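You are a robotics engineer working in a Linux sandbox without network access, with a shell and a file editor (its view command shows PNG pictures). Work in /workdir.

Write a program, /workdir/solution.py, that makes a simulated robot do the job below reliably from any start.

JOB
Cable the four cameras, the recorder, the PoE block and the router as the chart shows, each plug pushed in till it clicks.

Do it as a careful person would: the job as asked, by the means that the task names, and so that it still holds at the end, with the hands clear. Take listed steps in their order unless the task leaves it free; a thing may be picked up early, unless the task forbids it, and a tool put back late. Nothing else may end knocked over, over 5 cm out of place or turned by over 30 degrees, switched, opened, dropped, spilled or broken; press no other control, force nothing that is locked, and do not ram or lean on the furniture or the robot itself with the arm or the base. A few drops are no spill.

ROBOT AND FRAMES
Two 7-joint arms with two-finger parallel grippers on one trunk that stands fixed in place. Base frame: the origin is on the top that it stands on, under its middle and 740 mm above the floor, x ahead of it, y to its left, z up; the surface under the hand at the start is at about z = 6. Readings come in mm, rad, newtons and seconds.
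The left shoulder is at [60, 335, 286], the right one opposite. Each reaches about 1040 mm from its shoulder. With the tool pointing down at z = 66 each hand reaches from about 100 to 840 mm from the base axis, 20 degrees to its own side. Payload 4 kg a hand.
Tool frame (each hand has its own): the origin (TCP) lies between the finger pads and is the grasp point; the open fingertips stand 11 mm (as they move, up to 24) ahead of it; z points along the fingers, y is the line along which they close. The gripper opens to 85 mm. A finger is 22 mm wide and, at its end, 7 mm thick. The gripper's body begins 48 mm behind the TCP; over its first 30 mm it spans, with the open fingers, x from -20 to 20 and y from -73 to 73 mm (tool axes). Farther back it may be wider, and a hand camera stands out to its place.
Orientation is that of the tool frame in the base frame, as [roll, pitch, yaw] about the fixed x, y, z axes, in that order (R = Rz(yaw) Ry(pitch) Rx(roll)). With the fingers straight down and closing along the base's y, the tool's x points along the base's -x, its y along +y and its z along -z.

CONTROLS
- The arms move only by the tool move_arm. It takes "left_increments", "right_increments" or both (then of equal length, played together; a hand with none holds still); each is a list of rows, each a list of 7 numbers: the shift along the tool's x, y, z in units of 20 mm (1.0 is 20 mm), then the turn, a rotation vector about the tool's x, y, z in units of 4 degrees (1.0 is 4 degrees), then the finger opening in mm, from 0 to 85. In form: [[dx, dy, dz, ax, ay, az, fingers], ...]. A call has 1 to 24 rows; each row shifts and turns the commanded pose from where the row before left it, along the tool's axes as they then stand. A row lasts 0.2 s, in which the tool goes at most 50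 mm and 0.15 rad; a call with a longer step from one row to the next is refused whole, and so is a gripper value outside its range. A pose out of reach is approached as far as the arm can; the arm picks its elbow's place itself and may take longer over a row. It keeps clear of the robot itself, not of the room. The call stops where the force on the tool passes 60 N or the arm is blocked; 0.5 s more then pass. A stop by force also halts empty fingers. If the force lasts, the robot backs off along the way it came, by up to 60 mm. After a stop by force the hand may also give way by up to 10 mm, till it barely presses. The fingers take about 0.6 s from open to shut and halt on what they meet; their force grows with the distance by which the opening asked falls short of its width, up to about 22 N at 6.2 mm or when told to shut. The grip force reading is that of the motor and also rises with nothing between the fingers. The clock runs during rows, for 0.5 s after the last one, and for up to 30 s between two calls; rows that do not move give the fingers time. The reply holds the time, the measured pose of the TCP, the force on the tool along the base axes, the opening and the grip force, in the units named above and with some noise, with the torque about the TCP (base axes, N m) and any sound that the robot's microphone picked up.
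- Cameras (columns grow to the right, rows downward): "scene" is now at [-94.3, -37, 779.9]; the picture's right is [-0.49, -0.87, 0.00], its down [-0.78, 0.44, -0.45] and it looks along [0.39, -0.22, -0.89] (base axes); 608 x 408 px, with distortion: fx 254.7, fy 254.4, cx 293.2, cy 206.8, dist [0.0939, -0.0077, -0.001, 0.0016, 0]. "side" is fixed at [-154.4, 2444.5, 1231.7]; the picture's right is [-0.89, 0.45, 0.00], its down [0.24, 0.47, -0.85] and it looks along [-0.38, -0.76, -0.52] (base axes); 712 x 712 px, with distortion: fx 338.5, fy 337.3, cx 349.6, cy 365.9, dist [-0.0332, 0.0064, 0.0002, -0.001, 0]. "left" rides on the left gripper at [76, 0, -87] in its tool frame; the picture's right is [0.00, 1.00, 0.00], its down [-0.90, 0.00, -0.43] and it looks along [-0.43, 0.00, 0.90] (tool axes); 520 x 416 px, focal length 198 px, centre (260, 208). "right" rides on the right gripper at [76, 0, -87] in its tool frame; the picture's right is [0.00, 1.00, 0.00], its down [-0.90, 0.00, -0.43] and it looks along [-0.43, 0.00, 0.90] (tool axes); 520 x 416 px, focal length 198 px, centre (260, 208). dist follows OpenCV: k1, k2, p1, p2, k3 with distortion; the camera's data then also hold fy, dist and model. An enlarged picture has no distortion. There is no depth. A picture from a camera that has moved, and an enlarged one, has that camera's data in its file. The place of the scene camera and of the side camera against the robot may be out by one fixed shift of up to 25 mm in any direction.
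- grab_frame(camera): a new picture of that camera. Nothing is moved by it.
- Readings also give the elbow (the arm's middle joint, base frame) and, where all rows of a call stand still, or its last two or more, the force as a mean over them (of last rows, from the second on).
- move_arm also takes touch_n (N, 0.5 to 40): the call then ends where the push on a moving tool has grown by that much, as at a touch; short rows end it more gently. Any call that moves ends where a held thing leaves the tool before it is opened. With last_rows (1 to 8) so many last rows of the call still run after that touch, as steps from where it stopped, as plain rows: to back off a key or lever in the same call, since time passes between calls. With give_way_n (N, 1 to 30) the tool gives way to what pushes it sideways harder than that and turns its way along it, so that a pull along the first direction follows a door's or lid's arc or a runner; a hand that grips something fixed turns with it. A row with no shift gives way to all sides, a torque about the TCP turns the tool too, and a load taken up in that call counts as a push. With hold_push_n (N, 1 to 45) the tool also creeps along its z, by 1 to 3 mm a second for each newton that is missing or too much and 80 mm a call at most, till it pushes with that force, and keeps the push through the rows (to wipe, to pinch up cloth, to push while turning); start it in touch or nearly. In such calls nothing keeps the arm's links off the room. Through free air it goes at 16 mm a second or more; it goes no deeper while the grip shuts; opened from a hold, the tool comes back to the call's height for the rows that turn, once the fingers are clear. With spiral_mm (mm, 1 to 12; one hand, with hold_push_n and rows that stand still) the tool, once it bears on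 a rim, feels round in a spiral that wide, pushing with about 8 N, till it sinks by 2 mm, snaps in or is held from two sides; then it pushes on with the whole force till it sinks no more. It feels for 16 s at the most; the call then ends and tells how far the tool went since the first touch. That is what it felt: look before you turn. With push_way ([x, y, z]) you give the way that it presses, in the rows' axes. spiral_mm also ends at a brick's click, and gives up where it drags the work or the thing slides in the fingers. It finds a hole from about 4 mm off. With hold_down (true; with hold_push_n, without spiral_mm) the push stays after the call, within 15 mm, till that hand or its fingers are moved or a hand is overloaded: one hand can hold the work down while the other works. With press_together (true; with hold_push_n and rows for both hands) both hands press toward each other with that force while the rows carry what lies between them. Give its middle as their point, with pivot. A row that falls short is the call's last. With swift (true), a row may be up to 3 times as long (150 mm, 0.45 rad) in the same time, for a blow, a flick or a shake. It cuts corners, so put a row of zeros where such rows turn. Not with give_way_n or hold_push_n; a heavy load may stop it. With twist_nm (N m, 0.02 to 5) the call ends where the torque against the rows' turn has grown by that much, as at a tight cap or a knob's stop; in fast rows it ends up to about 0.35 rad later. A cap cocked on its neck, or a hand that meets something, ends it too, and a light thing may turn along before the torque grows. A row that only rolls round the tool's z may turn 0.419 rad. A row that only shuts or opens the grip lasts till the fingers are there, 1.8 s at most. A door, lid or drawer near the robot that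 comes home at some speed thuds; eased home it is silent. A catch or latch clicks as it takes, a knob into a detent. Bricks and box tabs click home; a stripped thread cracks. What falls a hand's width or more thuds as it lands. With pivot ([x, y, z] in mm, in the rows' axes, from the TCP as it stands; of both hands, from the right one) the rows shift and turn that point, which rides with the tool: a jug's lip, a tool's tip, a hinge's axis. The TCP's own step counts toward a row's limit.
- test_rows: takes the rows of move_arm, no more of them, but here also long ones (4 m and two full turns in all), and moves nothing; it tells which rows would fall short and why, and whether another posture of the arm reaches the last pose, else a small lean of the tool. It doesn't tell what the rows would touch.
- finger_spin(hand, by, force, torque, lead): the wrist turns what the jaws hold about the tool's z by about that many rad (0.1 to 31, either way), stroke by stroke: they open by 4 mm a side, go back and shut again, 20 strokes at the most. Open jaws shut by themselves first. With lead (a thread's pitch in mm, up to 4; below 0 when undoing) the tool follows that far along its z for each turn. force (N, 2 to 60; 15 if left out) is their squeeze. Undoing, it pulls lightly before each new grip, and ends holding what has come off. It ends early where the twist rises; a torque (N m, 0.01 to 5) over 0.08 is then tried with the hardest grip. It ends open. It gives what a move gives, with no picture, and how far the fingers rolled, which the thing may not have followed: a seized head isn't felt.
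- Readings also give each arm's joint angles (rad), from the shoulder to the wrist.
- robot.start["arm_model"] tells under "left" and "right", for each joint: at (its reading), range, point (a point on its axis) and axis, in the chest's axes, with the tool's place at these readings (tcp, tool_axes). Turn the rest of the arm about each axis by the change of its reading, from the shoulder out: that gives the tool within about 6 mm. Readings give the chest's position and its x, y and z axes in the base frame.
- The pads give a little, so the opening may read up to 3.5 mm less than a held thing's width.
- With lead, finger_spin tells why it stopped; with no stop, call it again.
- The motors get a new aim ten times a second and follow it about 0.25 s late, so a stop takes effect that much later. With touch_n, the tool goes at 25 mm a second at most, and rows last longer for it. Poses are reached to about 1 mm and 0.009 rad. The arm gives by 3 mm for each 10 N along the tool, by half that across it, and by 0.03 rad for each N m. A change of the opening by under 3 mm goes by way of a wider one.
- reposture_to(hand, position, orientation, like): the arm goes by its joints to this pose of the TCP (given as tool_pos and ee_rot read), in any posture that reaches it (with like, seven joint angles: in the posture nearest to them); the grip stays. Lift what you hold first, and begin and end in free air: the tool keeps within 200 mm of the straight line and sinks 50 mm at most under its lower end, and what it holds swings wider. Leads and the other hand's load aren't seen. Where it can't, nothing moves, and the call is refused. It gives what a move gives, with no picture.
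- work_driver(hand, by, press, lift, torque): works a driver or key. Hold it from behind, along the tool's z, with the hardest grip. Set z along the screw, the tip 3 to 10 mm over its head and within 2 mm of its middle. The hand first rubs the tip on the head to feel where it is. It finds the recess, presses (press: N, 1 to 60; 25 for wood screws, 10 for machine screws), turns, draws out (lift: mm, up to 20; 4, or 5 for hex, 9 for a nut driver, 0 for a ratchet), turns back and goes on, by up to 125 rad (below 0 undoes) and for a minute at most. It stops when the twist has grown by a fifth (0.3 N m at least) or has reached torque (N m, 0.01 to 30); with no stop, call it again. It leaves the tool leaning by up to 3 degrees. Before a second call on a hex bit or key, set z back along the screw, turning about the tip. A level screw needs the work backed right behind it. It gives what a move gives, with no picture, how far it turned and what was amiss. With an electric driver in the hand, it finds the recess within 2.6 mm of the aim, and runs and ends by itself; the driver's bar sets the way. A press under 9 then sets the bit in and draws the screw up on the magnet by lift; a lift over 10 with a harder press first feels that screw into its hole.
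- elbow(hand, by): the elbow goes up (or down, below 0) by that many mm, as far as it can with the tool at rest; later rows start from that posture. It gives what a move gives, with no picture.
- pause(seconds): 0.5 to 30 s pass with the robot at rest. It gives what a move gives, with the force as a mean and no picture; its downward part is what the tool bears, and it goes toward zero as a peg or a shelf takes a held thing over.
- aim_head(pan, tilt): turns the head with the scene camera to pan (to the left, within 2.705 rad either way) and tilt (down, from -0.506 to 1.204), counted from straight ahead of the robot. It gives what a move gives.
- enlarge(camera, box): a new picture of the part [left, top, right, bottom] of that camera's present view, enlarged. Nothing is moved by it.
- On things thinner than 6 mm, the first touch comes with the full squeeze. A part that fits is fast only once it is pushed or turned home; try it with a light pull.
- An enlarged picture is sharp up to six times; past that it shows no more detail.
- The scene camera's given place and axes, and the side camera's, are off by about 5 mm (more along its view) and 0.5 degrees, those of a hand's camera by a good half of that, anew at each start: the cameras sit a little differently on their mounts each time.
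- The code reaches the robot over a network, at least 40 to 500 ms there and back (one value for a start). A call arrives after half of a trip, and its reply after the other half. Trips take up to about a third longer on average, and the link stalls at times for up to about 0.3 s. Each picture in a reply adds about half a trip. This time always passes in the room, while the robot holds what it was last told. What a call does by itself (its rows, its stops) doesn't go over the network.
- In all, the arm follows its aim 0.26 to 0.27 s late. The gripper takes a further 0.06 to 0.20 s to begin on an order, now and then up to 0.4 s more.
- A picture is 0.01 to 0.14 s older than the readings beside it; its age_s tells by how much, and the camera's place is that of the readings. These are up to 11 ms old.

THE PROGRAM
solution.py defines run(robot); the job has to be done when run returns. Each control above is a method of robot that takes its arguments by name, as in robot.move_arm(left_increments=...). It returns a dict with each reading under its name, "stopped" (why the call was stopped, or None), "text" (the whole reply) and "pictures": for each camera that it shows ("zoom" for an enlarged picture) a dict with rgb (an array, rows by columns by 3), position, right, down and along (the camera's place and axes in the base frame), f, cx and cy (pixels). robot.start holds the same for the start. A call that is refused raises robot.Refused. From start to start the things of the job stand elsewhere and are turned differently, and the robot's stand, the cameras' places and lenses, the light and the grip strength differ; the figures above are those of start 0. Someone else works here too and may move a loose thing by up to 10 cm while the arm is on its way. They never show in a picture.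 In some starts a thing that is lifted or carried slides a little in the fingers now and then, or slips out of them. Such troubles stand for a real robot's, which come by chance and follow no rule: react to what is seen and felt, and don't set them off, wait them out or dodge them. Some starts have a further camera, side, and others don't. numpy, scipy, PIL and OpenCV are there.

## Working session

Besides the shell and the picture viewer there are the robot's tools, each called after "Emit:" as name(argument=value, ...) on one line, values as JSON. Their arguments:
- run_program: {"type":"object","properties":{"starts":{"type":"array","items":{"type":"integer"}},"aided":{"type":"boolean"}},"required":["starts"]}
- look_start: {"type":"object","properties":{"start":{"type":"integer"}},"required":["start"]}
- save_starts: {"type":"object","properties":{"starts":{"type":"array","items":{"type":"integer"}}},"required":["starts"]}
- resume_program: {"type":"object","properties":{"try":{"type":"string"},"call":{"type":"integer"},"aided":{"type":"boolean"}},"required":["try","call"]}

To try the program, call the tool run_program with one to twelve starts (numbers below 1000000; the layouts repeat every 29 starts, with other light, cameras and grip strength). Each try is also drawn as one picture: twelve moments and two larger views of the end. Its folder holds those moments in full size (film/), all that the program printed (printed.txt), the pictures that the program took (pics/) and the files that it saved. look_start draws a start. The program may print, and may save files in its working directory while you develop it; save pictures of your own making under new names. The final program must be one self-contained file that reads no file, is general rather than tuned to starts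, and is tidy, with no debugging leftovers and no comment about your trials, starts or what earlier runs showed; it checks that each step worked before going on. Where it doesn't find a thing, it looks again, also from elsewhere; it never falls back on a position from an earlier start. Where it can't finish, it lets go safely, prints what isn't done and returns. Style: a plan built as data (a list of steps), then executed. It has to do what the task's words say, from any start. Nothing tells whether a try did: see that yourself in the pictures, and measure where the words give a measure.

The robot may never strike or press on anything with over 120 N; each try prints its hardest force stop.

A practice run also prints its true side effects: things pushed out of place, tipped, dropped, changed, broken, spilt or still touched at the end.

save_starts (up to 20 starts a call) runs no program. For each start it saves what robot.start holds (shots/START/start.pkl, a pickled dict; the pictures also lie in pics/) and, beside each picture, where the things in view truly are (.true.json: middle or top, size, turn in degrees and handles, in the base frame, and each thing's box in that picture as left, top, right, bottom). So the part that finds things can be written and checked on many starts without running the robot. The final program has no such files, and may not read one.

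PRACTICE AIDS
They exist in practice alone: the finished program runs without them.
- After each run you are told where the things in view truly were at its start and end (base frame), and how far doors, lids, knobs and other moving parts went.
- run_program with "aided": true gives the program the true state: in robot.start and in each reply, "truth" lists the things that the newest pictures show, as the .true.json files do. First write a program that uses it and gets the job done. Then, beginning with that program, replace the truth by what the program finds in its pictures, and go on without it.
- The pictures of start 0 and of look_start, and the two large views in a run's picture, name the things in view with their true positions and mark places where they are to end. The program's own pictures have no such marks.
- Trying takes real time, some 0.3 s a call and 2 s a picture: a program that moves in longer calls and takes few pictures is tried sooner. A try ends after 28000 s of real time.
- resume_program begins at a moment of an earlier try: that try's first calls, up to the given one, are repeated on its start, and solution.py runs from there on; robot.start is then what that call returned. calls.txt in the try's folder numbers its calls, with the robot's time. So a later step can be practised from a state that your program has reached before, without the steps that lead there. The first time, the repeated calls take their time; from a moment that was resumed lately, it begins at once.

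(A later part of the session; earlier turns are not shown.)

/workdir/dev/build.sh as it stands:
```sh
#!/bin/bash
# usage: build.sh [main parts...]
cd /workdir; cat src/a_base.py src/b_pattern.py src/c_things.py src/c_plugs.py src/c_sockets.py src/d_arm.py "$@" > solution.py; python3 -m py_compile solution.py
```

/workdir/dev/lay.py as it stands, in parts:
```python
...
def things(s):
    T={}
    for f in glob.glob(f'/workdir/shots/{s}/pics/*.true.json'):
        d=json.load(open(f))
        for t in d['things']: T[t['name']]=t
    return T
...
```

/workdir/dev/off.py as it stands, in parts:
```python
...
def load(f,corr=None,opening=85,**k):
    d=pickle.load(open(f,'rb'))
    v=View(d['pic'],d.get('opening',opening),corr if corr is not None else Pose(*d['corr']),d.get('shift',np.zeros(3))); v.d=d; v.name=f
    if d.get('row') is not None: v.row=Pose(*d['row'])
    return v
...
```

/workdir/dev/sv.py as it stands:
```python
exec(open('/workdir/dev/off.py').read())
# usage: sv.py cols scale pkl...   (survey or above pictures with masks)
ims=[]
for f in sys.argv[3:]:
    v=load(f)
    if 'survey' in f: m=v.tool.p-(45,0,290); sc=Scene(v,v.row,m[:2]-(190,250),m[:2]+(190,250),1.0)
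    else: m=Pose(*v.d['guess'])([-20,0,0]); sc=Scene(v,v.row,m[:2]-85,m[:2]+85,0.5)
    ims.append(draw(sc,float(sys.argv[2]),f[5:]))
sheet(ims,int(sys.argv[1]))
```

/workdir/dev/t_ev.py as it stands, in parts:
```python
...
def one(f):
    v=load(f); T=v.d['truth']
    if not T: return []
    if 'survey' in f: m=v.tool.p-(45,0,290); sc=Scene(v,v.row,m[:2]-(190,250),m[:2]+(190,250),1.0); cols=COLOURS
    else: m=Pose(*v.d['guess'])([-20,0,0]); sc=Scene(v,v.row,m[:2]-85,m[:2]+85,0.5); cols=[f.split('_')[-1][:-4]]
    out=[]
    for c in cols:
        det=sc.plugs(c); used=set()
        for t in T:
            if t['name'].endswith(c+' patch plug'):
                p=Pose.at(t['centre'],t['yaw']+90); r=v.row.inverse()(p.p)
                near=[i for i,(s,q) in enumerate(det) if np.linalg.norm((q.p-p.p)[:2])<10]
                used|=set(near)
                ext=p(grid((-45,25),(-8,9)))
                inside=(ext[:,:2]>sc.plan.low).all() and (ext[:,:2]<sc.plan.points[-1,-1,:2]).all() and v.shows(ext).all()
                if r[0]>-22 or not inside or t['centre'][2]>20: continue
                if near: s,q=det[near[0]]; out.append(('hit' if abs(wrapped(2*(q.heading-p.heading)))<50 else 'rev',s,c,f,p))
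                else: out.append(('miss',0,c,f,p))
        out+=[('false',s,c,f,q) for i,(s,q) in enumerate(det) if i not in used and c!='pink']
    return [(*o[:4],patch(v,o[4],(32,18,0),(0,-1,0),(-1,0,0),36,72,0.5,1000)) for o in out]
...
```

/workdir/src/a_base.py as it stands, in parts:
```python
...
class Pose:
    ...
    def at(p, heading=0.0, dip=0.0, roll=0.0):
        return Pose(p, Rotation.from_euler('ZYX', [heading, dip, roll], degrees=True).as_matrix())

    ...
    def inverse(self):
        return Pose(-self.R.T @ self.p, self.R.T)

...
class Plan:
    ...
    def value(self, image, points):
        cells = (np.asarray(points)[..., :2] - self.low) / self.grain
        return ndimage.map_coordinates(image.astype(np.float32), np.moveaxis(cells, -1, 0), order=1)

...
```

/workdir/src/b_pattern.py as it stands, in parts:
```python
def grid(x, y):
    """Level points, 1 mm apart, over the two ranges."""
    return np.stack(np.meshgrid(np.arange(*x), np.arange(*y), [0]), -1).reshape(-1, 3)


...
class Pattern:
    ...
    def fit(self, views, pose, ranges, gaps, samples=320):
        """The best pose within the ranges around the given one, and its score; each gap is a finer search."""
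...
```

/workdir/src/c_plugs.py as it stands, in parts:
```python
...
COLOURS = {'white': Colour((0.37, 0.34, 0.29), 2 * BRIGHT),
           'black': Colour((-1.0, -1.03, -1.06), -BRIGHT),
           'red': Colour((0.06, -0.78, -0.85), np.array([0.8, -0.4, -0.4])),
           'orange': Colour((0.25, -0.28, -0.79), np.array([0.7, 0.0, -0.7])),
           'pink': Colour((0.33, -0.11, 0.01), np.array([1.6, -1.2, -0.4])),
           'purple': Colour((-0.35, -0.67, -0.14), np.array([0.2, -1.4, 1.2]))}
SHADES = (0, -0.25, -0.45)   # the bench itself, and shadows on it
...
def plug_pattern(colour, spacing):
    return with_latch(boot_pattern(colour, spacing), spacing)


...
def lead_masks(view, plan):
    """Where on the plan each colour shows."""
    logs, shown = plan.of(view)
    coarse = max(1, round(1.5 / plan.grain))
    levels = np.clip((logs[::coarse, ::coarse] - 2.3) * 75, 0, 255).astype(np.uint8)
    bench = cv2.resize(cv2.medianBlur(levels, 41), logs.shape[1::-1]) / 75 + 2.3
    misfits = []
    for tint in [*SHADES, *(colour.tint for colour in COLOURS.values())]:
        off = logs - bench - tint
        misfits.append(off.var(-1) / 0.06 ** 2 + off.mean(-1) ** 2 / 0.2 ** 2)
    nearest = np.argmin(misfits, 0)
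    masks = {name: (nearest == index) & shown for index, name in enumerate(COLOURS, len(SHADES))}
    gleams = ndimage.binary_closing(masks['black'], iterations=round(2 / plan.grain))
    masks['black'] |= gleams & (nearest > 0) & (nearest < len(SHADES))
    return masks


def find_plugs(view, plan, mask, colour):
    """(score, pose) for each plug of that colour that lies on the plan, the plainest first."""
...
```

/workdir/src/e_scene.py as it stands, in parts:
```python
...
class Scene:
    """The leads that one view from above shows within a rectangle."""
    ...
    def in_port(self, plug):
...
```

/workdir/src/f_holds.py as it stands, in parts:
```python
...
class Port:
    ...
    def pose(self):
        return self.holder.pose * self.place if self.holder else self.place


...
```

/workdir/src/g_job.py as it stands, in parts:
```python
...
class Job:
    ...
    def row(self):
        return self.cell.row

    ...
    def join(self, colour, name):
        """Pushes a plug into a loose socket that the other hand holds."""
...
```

View /workdir/v/a.png

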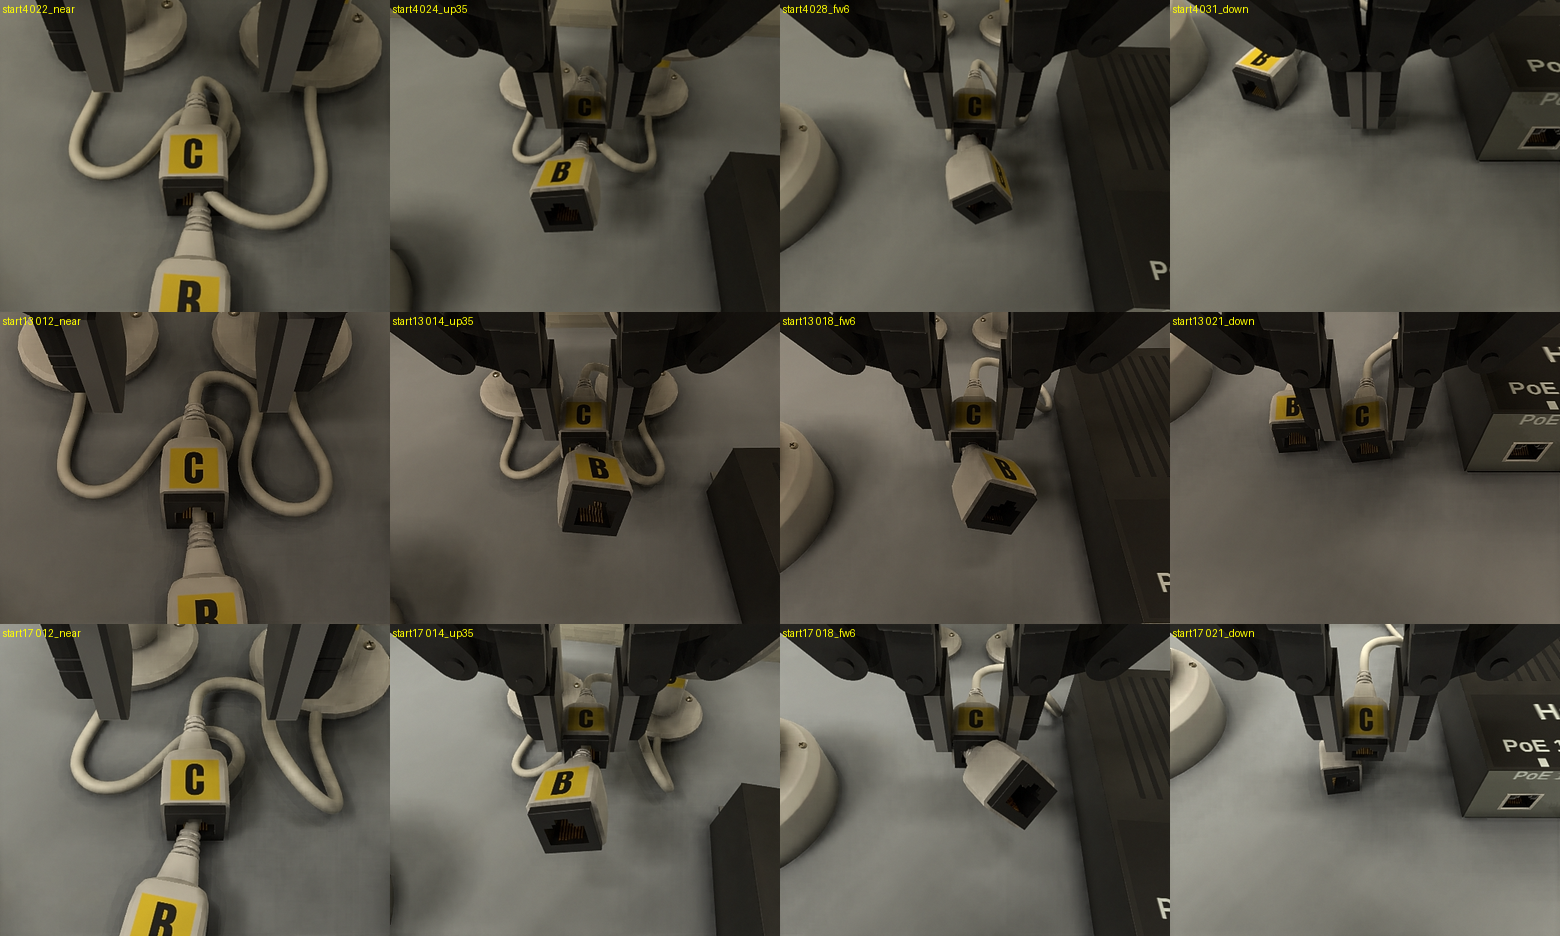

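```bash
cd /workdir; python3 - <<'E'
s=open('/workdir/src/c_plugs.py').read()
old=s[s.index("    misfits = []\n"):s.index("    nearest = np.argmin")]
new='''    tints = {name: colour.tint for name, colour in COLOURS.items()}
    tints['black'] = np.log(0.28 + 17 / np.exp(bench))   # it stands out less where the bench is dim
    offs = [logs - bench - tint for tint in (*SHADES, *tints.values())]
    misfits = [off.var(-1) / 0.06 ** 2 + off.mean(-1) ** 2 / 0.2 ** 2 for off in offs]
'''
s=s.replace(old,new)
open('/workdir/src/c_plugs.py','w').write(s)
s=open('/workdir/dev/t_ev.py').read()
s=s.replace("cols=COLOURS\n","cols=os.environ.get('COLS',' '.join(COLOURS)).split()\n")
open('/workdir/dev/t_ev.py','w').write(s)
E
export OMP_NUM_THREADS=1 OPENBLAS_NUM_THREADS=1; COLS=black python3 dev/t_ev.py 'runs/019_*/*survey.pkl' 2; cp v/a.png v/b.png; python3 dev/sv.py 2 0.75 runs/019_start2/117_survey.pkl runs/019_start9/111_survey.pkl runs/019_start6/160_survey.pkl runs/019_start9/013*; python3 -c "
from PIL import Image
a=Image.open('v/a.png');b=Image.open('v/b.png');W=Image.new('RGB',(1584,a.height+b.height));W.paste(a,(0,0));W.paste(b,(0,a.height));W.save('v/a.png')"
```

```text
169 Counter({('hit', np.True_): 92, ('false', np.False_): 21, ('miss', False): 6, ('false', np.True_): 2}) 145.83335757255554
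(288, 1584, 3)
(570, 1504, 3)
```

View /workdir/v/a.png

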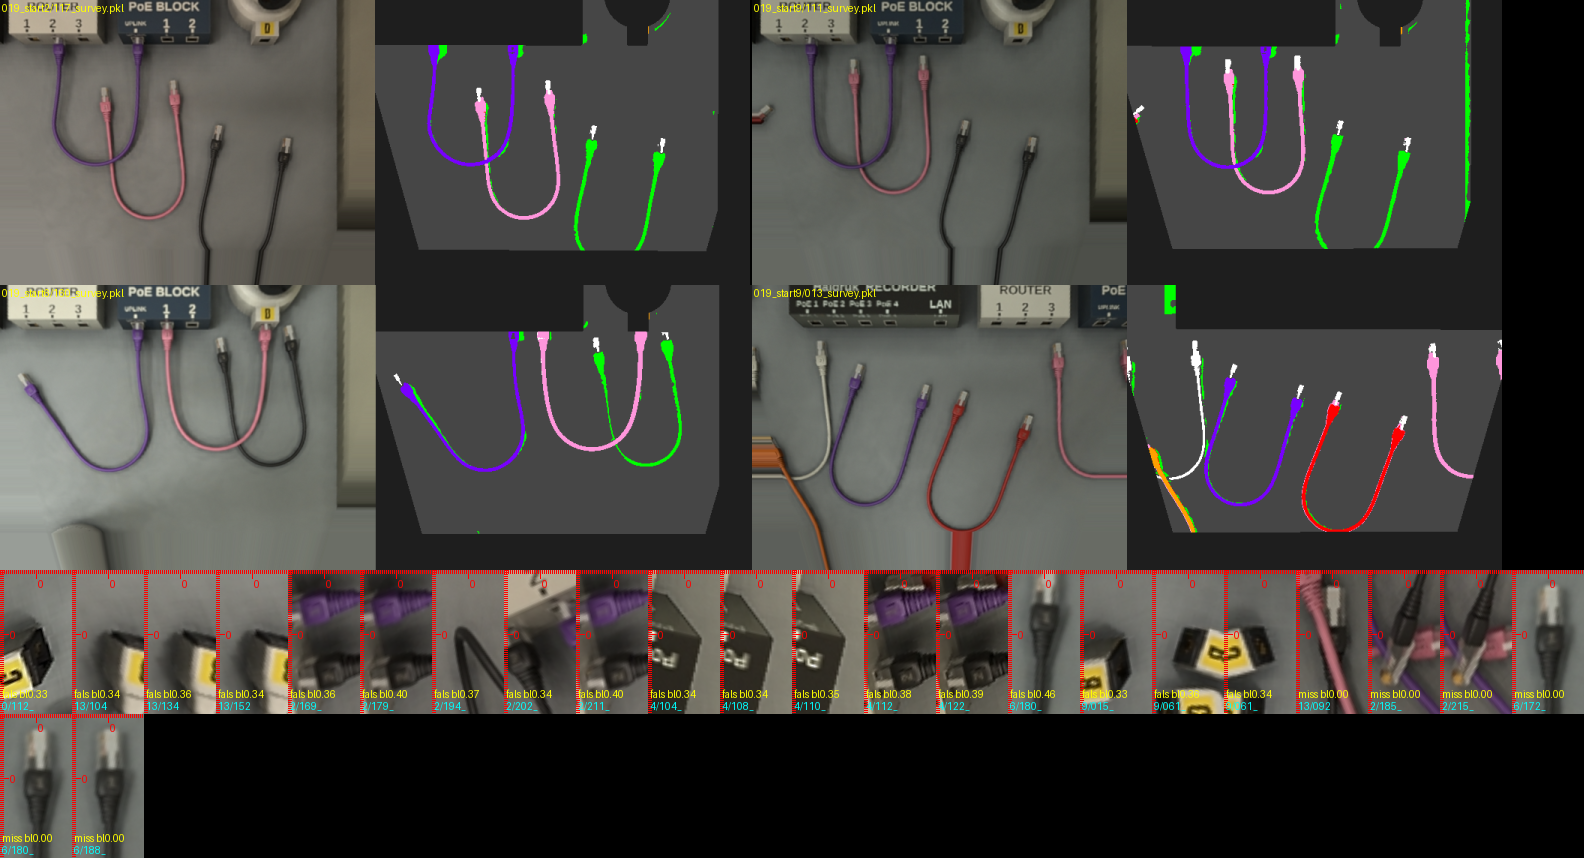

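```bash
cd /workdir; cat > /tmp/t.py <<'E'
exec(open('/workdir/dev/off.py').read())
for f in ('runs/019_start6/172_survey.pkl','runs/019_start6/180_survey.pkl','runs/019_start9/015_survey.pkl'):
    v=load(f); m=v.tool.p-(45,0,290); sc=Scene(v,v.row,m[:2]-(190,250),m[:2]+(190,250),1.0); col='white' if '015' in f else 'black'
    mask=sc.masks[col]; plan=sc.plan
    solid = ndimage.binary_fill_holes(ndimage.binary_closing(mask, iterations=2)); width = ndimage.distance_transform_edt(solid)
    print([(round(s,2),v.row.inverse()*p,sc.in_port(p)) for s,p in find_plugs(v,plan,mask,col)])
    for t in v.d['truth']:
        if t['name'].endswith(col+' patch plug'):
            p=Pose.at(t['centre'],t['yaw']+90); pose,score=plug_pattern(col,2.0).fit([v],p,(5,4,0,0,0,15),(1.8,1.1),96)
            print(v.row.inverse()*p,round(score,2),'w',plan.value(width,pose(grid((-8,2),(-2,3)))).max(),'fl',[plan.value(solid, pose(grid((-8, 1), y))).mean() for y in ((3, 6), (-5, -2))],'cab',plan.value(solid, pose(grid((-40, -12), (-1, 2)))).mean())
E
python3 /tmp/t.py
```

```text
[(np.float64(0.55), <-18.8 -566.3 4.6 | 11.6 -0.0 0.0>, np.False_)]
<-34.5 -475.9 4.6 | 10.0 -0.0 0.0> 0.63 w 4.9122133 fl [np.float32(0.49632442), np.float32(1.0)] cab 0.91513526
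<-18.5 -566.9 4.6 | 10.0 -0.0 0.0> 0.55 w 8.0 fl [np.float32(1.0), np.float32(1.0)] cab 0.9708032
[(np.float64(0.54), <-18.7 -566.6 4.6 | 11.3 -0.0 0.0>, np.False_), (np.float64(0.46), <-44.9 -479.2 4.6 | 13.6 -0.0 0.0>, np.False_)]
<-34.5 -475.9 4.6 | 10.0 -0.0 0.0> 0.62 w 5.0791283 fl [np.float32(0.49584752), np.float32(1.0)] cab 0.9313804
<-18.5 -566.9 4.6 | 10.0 -0.0 0.0> 0.54 w 7.987986 fl [np.float32(1.0), np.float32(1.0)] cab 0.9887841
[(np.float64(0.72), <-41.6 -2.9 4.3 | 4.2 -0.0 0.0>, np.False_)]
<-50.5 88.7 4.3 | 5.1 -0.0 0.0> 0.68 w 6.041571 fl [np.float32(1.0), np.float32(0.50351036)] cab 0.9207015
<-42.4 -3.3 4.3 | 5.1 -0.0 0.0> 0.72 w 6.5236053 fl [np.float32(1.0), np.float32(0.87089187)] cab 0.9912184
```

```bash
cd /workdir; awk '$1>=262 && $1<=279' runs/019_start2/log.txt | cut -c1-170; python3 - <<'E'
import re,glob,numpy as np
A=[];B=[]
for f in sorted(glob.glob('/workdir/runs/019_*/log.txt')):
    t=False
    for l in open(f):
        w=l.split()
        if len(w)<2: continue
        if w[1] in('inspect','socket'): t=False
        if w[1]=='touched': t=True
        if w[1]=='take' and 12<float(w[3])<15: (B if t else A).append(eval(re.search(r'\[.*?\]',l)[0]))
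for a in (A,B): a=np.array(a); print(len(a),a.mean(0).round(2),a.std(0).round(2),np.abs(a).max(0))
E
```

```text
 267.8 inspect orange <-79.1 84.2 4.4 | 36.5 0.7 -1.2> 0.7 0.47 0.59
 267.8 grip 28 True
 272.9    stopped right the force on the tool changed by as much as was asked; the c <324.6 131.5 26.2 | -143.3 27.0 -179.9> [-0.1, 0.2, 0.5]
 272.9 touched [0.38, 2.51, -1.14]
 276.2 take right 13.8 [0.68, 4.31, -0.74] [0.6, -0.1, 0.6]
 277.9 held orange <-1.2 0.5 0.2 | -0.0 1.6 0.1> 0.45 0.45 front 10.35
 277.9 TROUBLE the orange plug does not sit well in the fingers
91 [0.12 0.04 0.13] [0.82 0.83 0.61] [2.88 3.86 1.86]
8 [0.18 1.07 2.33] [1.32 1.64 1.86] [2.09 4.31 5.18]
```

```bash
cd /workdir; python3 - <<'E'
import sys,pickle,numpy as np
sys.path.insert(0,'dev'); from lay import things
rows=pickle.load(open('dev/rows.pkl','rb'))
for s in range(29):
    T=things(s); o=[]
    for w in('first','second'):
        t=T.get(f'{w} bench bullet lead socket')
        o.append('-' if not t else '%4.0f %4.0f %2.0f h%4.0f'%(*(np.array(t['centre'])-rows[s]),t['yaw']+90))
    print(s,*o,sep=' | ',end='\n' if s%2 else '   ||  ')
E
```

```text
0 | - | -   ||  1 | - | -
2 | - | -   ||  3 | - | -
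4 | - | -   ||  5 | - | -
6 | - | -   ||  7 | - | -
8 | - | -   ||  9 | - | -
10 | - | -   ||  11 | - | -
12 | - | -   ||  13 | - | -
14 | - | -   ||  15 | - | -
16 | - | -   ||  17 |  125   89 10 h  -2 |  172   92 10 h  11
18 | - | -   ||  19 | - | -
20 | - | -   ||  21 | - | -
22 | - | -   ||  23 | - | -
24 | - | -   ||  25 | - | -
26 | - | -   ||  27 | - | -
28 | - | -   ||  
```

```bash
cd /workdir; wc -l src/*.py; cat dev/b.sh
```

```text
  253 src/a_base.py
  124 src/b_pattern.py
   97 src/c_plugs.py
   50 src/c_sockets.py
  101 src/c_things.py
  231 src/d_arm.py
   72 src/e_scene.py
  180 src/f_holds.py
  518 src/g_job.py
   11 src/y_dev.py
   48 src/z_exp.py
   23 src/z_survey.py
 1708 total
#!/bin/bash
cd /workdir; dev/build.sh src/e_scene.py src/f_holds.py src/g_job.py "$@" && python3 dev/lint.py
```

```bash
cd /workdir; cat src/a_base.py src/b_pattern.py
```

```text
"""Cables four cameras, a recorder, a PoE block and a router with six patch leads.

The hand cameras find everything. Lengths are in mm and, unless said otherwise, angles in degrees.
A thing's own frame has x along the way a plug goes in, y to the left and z up.
"""
import itertools
import pickle  #dev
import re
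import time  #dev
from collections import namedtuple

import cv2
import numpy as np
from scipy import ndimage
from scipy.optimize import least_squares
from scipy.spatial.transform import Rotation

X, Y, Z = np.eye(3)
DOWN = np.diag([-1.0, 1.0, -1.0])
LOG = []  #dev
def note(*a):  #dev
    with open('log.txt', 'a') as f:  #dev
        print('%6.1f' % (LOG[0].reply['time'] if LOG else 0), *[np.round(x, 2).tolist() if isinstance(x, (np.ndarray, float, np.floating)) else x for x in a], file=f)  #dev

def keep(view, name, **more):  #dev
    keep.n = getattr(keep, 'n', 0) + 1  #dev
    note('#%d' % keep.n, name)  #dev
    row = LOG[0].row  #dev
    pickle.dump(dict(view.kept, row=row and (row.p, row.R), truth=LOG[0].reply.get('truth'), time=LOG[0].reply['time'], **more), open('%03d_%s.pkl' % (keep.n, name.replace(' ', '')), 'wb'))  #dev


class Trouble(Exception):
    """A step didn't work; the plan may try it again."""


# ---------------------------------------------------------------- geometry

def turn(axis, degrees):
    return Rotation.from_rotvec(np.radians(degrees) * np.asarray(axis, float)).as_matrix()


def angle_of(R):
    return np.degrees(np.arccos(np.clip((np.trace(R) - 1) / 2, -1, 1)))


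def wrapped(degrees):
    return (degrees + 180) % 360 - 180


class Pose:
    def __init__(self, p=(0, 0, 0), R=np.eye(3)):
        self.p, self.R = np.array(p, float), R
    def __repr__(self):  #dev
        return '<%.1f %.1f %.1f | %.1f %.1f %.1f>' % (*self.p, *self.angles)  #dev

    @staticmethod
    def at(p, heading=0.0, dip=0.0, roll=0.0):
        return Pose(p, Rotation.from_euler('ZYX', [heading, dip, roll], degrees=True).as_matrix())

    @property
    def angles(self):
        """Heading, dip (nose down) and roll."""
        R = self.R
        return np.degrees([np.arctan2(R[1, 0], R[0, 0]), -np.arcsin(np.clip(R[2, 0], -1, 1)),
                           np.arctan2(R[2, 1], R[2, 2])])

    @property
    def heading(self):
        return self.angles[0]

    def __mul__(self, other):
        return Pose(self.p + self.R @ other.p, self.R @ other.R)

    def __call__(self, points):
        return self.p + np.asarray(points, float) @ self.R.T

    def inverse(self):
        return Pose(-self.R.T @ self.p, self.R.T)

    def moved(self, x=0.0, y=0.0, z=0.0):
        """Shifted along the base's axes."""
        return Pose(self.p + [x, y, z], self.R)

    def ahead(self, x=0.0, y=0.0, z=0.0):
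        """Shifted along its own axes."""
        return Pose(self([x, y, z]), self.R)

    def at_height(self, z):
        return self.moved(z=z - self.p[2])

    def level(self):
        return Pose.at(self.p, self.heading)

    def between(self, goal, part):
        swing = Rotation.from_matrix(self.R.T @ goal.R).as_rotvec()
        return Pose(self.p + (goal.p - self.p) * part, self.R @ Rotation.from_rotvec(swing * part).as_matrix())

    def nearest_towards(self, goal, pose):
        """The pose on the line to the goal that is nearest to the given one."""
        way = goal.p - self.p
        return self.between(goal, (pose.p - self.p) @ way / max(way @ way, 1e-6))

    def towards(self, goal, mm, degrees):
        """Even steps to the goal, none longer than mm or degrees."""
        swing = Rotation.from_matrix(self.R.T @ goal.R).as_rotvec()
        n = int(np.ceil(max(np.linalg.norm(goal.p - self.p) / mm, np.degrees(np.linalg.norm(swing)) / degrees, 1e-6)))
        parts = np.arange(1, n + 1) / n
        turns = Rotation.from_rotvec(np.outer(parts, swing)).as_matrix()
        return [Pose(self.p + (goal.p - self.p) * u, self.R @ r) for u, r in zip(parts, turns)]


def hand_at(p, heading=0.0, lean=0.0):
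    """The fingers point down, or by lean along the heading; the camera trails behind them."""
    return Pose(p, turn(Z, heading) @ turn(Y, -lean) @ DOWN)


class Chain:
    """An arm's kinematics, from the robot's own model of it."""

    def __init__(self, model, chest):
        self.at = np.array(model['at'])
        self.low, self.high = np.array(model['range']).T
        self.axes = np.array(model['axis'], float)
        self.axes /= np.linalg.norm(self.axes, axis=1)[:, None]
        self.points = np.vstack([model['point'], model['tcp']]) + chest
        self.tool = Rotation.from_matrix(np.array(model['tool_axes']).T).as_matrix()
        points, axes, upright = self.forward(np.zeros(7))
        self.signs, self.upright = np.sign(axes.sum(1)), upright.R
        self.shoulder = np.append(points[0, :2], points[1, 2])
        self.lengths = np.diff(points[1::2, 2])

    def forward(self, q):
        """The joints' points and axes, and the tool's pose."""
        R, t, points, axes = np.eye(3), np.zeros(3), [], []
        turns = Rotation.from_rotvec(self.axes * (q - self.at)[:, None]).as_matrix()
        for axis, point, r in zip(self.axes, self.points, turns):
            points.append(R @ point + t)
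            axes.append(R @ axis)
            t, R = t + R @ (point - r @ point), R @ r
        points.append(R @ self.points[7] + t)
        return np.array(points), np.array(axes), Pose(points[7], R @ self.tool)

    def posture(self, pose, swivel, flipped):
        """Joint angles for a pose, with the elbow swung from its top by swivel; None out of reach."""
        upper, fore, hand = self.lengths
        aim = pose.p.copy()
        for _ in range(3):
            wrist = aim - pose.R[:, 2] * hand - self.shoulder
            span = np.linalg.norm(wrist)
            bend = (span ** 2 - upper ** 2 - fore ** 2) / (2 * upper * fore)
            if abs(bend) > 0.99:
                return None
            way = wrist / span
            up = turn(way, swivel) @ (Z - way * way[2]) / np.hypot(*way[:2])
            along = (span ** 2 + upper ** 2 - fore ** 2) / (2 * span * upper)
            elbow = way * along + up * np.sqrt(1 - along ** 2)
            q = [np.arctan2(elbow[1], elbow[0]), np.arccos(elbow[2])]
            frame = Rotation.from_euler('ZY', q).as_matrix()
            q += [np.arctan2(wrist @ frame[:, 1], wrist @ frame[:, 0]), np.arccos(bend)]
            M = (frame @ Rotation.from_euler('ZY', q[2:]).as_matrix()).T @ pose.R @ self.upright.T
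            q += [np.arctan2(M[1, 2], M[0, 2]), np.arccos(np.clip(M[2, 2], -1, 1)), np.arctan2(M[2, 1], -M[2, 0])]
            if flipped:
                q[4:] = q[4] + np.pi, -q[5], q[6] + np.pi
            q = np.radians(wrapped(np.degrees(q) * self.signs))
            aim += pose.p - self.forward(q)[2].p
        return q

    def follow(self, q, route):
        """The postures that the arm passes through when its tool goes along the route."""
        points, axes, tool = self.forward(q)
        last = tool
        for goal in route:
            for step in last.towards(goal, 20, 6):
                for _ in range(2):
                    J = np.vstack([np.cross(axes, points[7] - points[:7]).T / 1000, axes.T])
                    miss = np.append((step.p - tool.p) / 1000, Rotation.from_matrix(step.R @ tool.R.T).as_rotvec())
                    q = q + J.T @ np.linalg.solve(J @ J.T + 1e-5 * np.eye(6), miss)
                    points, axes, tool = self.forward(q)
                yield q, points, tool, np.linalg.norm(step.p - tool.p)
            last = goal


# ---------------------------------------------------------------- pictures

CAMERA = Pose([76, 0, -87], np.array([[0, 1, 0], [-0.9028, 0, -0.43], [-0.43, 0, 0.9028]]).T)


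def fingertips(opening):
    """How far the fingertips stand ahead of the tool's origin."""
    return 24.5 - 13.5 * (opening / 85) ** 2


class View:
    """A hand camera's picture, placed in the base frame."""

    def __init__(self, picture, opening, correction=Pose(), shift=np.zeros(3)):
        axes = np.array([picture['right'], picture['down'], picture['along']], float).T
        self.given = Pose(picture['position'], Rotation.from_matrix(axes).as_matrix())
        self.camera = self.given.moved(*shift) * correction
        self.tool = self.given.moved(*shift) * CAMERA.inverse()
        self.picture, self.rgb, self.opening, self.blurred = picture, picture['rgb'], opening, {}
        self.kept = dict(pic=picture, opening=opening, corr=(correction.p, correction.R), shift=shift)  #dev
        self.f, self.centre = picture['f'], np.array([picture['cx'], picture['cy']]) - 0.5

    def project(self, points):
        seen = (points - self.camera.p) @ self.camera.R
        return seen[..., :2] / np.maximum(seen[..., 2:], 1.0) * self.f + self.centre

    def cast(self, point, z):
        """Where a point seems to lie on the level z."""
        ray = point - self.camera.p
        return self.camera.p + ray * (z - self.camera.p[2]) / ray[2]

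    def sample(self, image, points):
        uv = self.project(points).astype(np.float32)
        return cv2.remap(image, uv[..., 0], uv[..., 1], cv2.INTER_LINEAR, borderMode=cv2.BORDER_REPLICATE)

    def shows(self, points):
        """Which points lie in the picture and aren't behind the fingers."""
        uv = self.project(points)
        shown = (uv > 0).all(-1) & (uv < np.array(self.rgb.shape[1::-1]) - 1).all(-1)
        eye = self.tool.inverse()(self.camera.p)
        ray = self.tool.inverse()(points) - eye
        for side in (11.0, -11.0):
            part = (side - eye[0]) / np.minimum(ray[..., 0], -1e-6)
            behind_tip = fingertips(self.opening) + 1 - (eye[2] + part * ray[..., 2])
            beside = np.abs(eye[1] + part * ray[..., 1]) - self.opening / 2
            shown &= (part > 1) | (behind_tip < 0) | (beside > 10 + behind_tip) | ((beside < -1) & (behind_tip < 55))
        return shown

    def logs(self, blur=0.0):
        """Logarithms of red, green and blue: their differences don't depend on the light."""
        blur = round(blur, 1)
        if blur not in self.blurred:
            image = self.rgb.astype(np.float32)
            self.blurred[blur] = np.log((cv2.GaussianBlur(image, (0, 0), blur) if blur else image) + 10)
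        return self.blurred[blur]


class Plan:
    """A picture of a level as seen from above: rows run along x, columns along y."""

    def __init__(self, low, high, z, grain):
        self.low, self.grain = np.array(low, float), grain
        x, y = np.meshgrid(np.arange(low[0], high[0], grain), np.arange(low[1], high[1], grain), indexing='ij')
        self.points = np.stack([x, y, np.full_like(x, z)], -1)

    def value(self, image, points):
        cells = (np.asarray(points)[..., :2] - self.low) / self.grain
        return ndimage.map_coordinates(image.astype(np.float32), np.moveaxis(cells, -1, 0), order=1)

    def of(self, view):
        return view.sample(view.logs(), self.points), view.shows(self.points)


def grid(x, y):
    """Level points, 1 mm apart, over the two ranges."""
    return np.stack(np.meshgrid(np.arange(*x), np.arange(*y), [0]), -1).reshape(-1, 3)


BRIGHT = np.array([1.0, 1.0, 1.0]) / 3
YELLOW = np.array([0.5, 0.5, -1.0])
BLUE = np.array([-1.0, 0.0, 1.0])


class Pattern:
    """The edges of a thing, each with the change of colour that one expects when crossing it inwards."""

    def __init__(self):
        self.points, self.inward, self.facing, self.cues = (np.zeros((0, 3)) for _ in range(4))

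    def edge(self, start, end, inward, facing, cue, spacing):
        n = max(2, round(np.linalg.norm(np.subtract(end, start)) / spacing))
        points = start + np.outer((np.arange(n) + 0.5) / n, np.subtract(end, start))
        self.points = np.vstack([self.points, points])
        self.inward = np.vstack([self.inward, np.tile(inward, (n, 1))])
        self.facing = np.vstack([self.facing, np.tile(facing, (n, 1))])
        self.cues = np.vstack([self.cues, np.tile(cue, (n, 1))])
        return self

    def panel(self, x, y, z, cue, spacing, sides='+-lr'):
        """A rectangle on top (z is a number) or in front (x is a number); the other two are ranges.

        Its sides are l and r along y, and + and - along the other range.
        """
        on_top = np.ndim(z) == 0
        way, facing, span = (X, Z, x) if on_top else (Z, -X, z)
        level = Z * z if on_top else X * x
        for side, value, inward in (('-', span[0], way), ('+', span[1], -way)):
            if side in sides:
                self.edge(level + way * value + Y * y[0], level + way * value + Y * y[1], inward, facing, cue, spacing)
        for side, value, inward in (('r', y[0], Y), ('l', y[1], -Y)):
            if side in sides:
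                self.edge(level + Y * value + way * span[0], level + Y * value + way * span[1], inward, facing, cue, spacing)
        return self

    def scores(self, views, pose, changes, gap):
        """How well the views agree, from -1 to 1, with the pose changed by each (x, y, z, roll, dip, heading)."""
        middle = self.points.mean(0)
        turns = pose.R @ Rotation.from_rotvec(np.radians(changes[:, 3:])).as_matrix()
        middles = pose(middle + changes[:, :3])[:, None]
        total = np.zeros(len(changes))
        for view in views:
            sight = pose.inverse()(view.camera.p) - self.points
            seen = (sight * self.facing).sum(1) > 0.1 * np.linalg.norm(sight, axis=1)
            if not seen.any():
                continue
            pixel = np.linalg.norm(sight, axis=1).mean() / view.f
            image = view.logs(max(0.6, 0.5 * gap / pixel))
            inner, outer = (middles + (self.points - middle + side * gap * self.inward)[seen] @ turns.transpose(0, 2, 1)
                            for side in (1, -1))
            step = ((view.sample(image, inner) - view.sample(image, outer)) * self.cues[seen]).sum(-1)
            total += (step / (np.abs(step) + 0.2) * view.shows(inner)).mean(1)
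        return total / len(views)

    def changed(self, pose, change):
        middle = self.points.mean(0)
        swing = Rotation.from_rotvec(np.radians(change[3:])).as_matrix()
        return pose * Pose(middle + change[:3] - swing @ middle, swing)

    def fit(self, views, pose, ranges, gaps, samples=320):
        """The best pose within the ranges around the given one, and its score; each gap is a finer search."""
        random = np.random.default_rng(0)
        ranges = np.array(ranges, float)
        size = self.points.var(0)
        per_mm = np.append(np.ones(3), np.degrees(1 / np.sqrt(size.sum() - size + 1)))
        changes = random.uniform(-ranges, ranges, (samples * 5, 6))
        for gap in gaps:
            for spread in (0.8, 0.5, 0.3, 0.15):
                best = changes[np.argsort(-self.scores(views, pose, changes, gap))[:samples // 16]]
                noise = random.normal(0, np.minimum(ranges / 2, gap * per_mm) * spread, (samples, 6))
                noise[::16] = 0
                changes = np.clip(np.repeat(best, 16, 0) + noise, -ranges, ranges)
        scores = self.scores(views, pose, changes, gaps[-1])
        best = changes[np.argsort(-scores)[:12]]
        alike = (np.abs(best - best[0]) < gaps[-1] * per_mm).all(1)
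        return self.changed(pose, best[alike].mean(0)), scores.max()

    def edges_seen(self, view, pose, reach):
        """For the points whose edge shows within reach: their indices, pixels, and the edge's normal in mm a pixel."""
        steps = np.linspace(-reach, reach, 25)
        lines = pose(self.points[:, None] + steps[:, None] * self.inward[:, None])
        colours = np.exp(view.sample(view.logs(0.7), lines))
        slopes = np.gradient((colours / colours.mean(1, keepdims=True) * self.cues[:, None]).sum(-1), axis=1)
        weights = np.maximum(slopes - 0.6 * slopes.max(1, keepdims=True), 0) + 1e-9
        offsets = weights @ steps / weights.sum(1)
        sight = pose.inverse()(view.camera.p) - self.points
        good = np.flatnonzero((np.maximum(slopes, 0).sum(1) > 0.12) & (slopes.sum(1) > 0.06) & view.shows(lines[:, 12])
                              & (weights @ steps ** 2 / weights.sum(1) - offsets ** 2 < (reach / 3) ** 2)
                              & ((sight * self.facing).sum(1) > 0.1 * np.linalg.norm(sight, axis=1)))
        points = (self.points + offsets[:, None] * self.inward)[good]
        pixels = view.project(pose(points))
        along = view.project(pose(points + np.cross(self.inward, self.facing)[good])) - pixels
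        normals = along[:, ::-1] * [1, -1] / np.linalg.norm(along, axis=1, keepdims=True)
        return good, pixels, normals * np.linalg.norm(sight[good], axis=1, keepdims=True) / view.f

    def refine(self, views, pose, expected, doubts, reaches=(0.9, 0.5)):
        """Lays the edges on those in the views, weighed against an expected pose with its six doubts.

        Gives the pose, and the share of the edges that agree with it.
        """
        middle = self.points.mean(0)

        def misses(change):
            moved = self.changed(pose, change)
            off = expected.inverse() * moved
            turned = np.degrees(Rotation.from_matrix(off.R).as_rotvec())
            edges = [((view.project(moved(self.points[good])) - pixels) * normals).sum(1) / 0.2
                     for view, (good, pixels, normals) in zip(views, seen)]
            edges = np.concatenate(edges)
            return np.concatenate([np.append(off(middle) - middle, turned) / doubts, edges / (1 + edges ** 2) ** 0.25])

        for reach in reaches:
            seen = [self.edges_seen(view, pose, reach) for view in views]
            result = least_squares(misses, np.zeros(6))
            pose = self.changed(pose, result.x)
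        return pose, (np.abs(result.fun[6:]) < 1).sum() / (len(self.points) * len(views))
```

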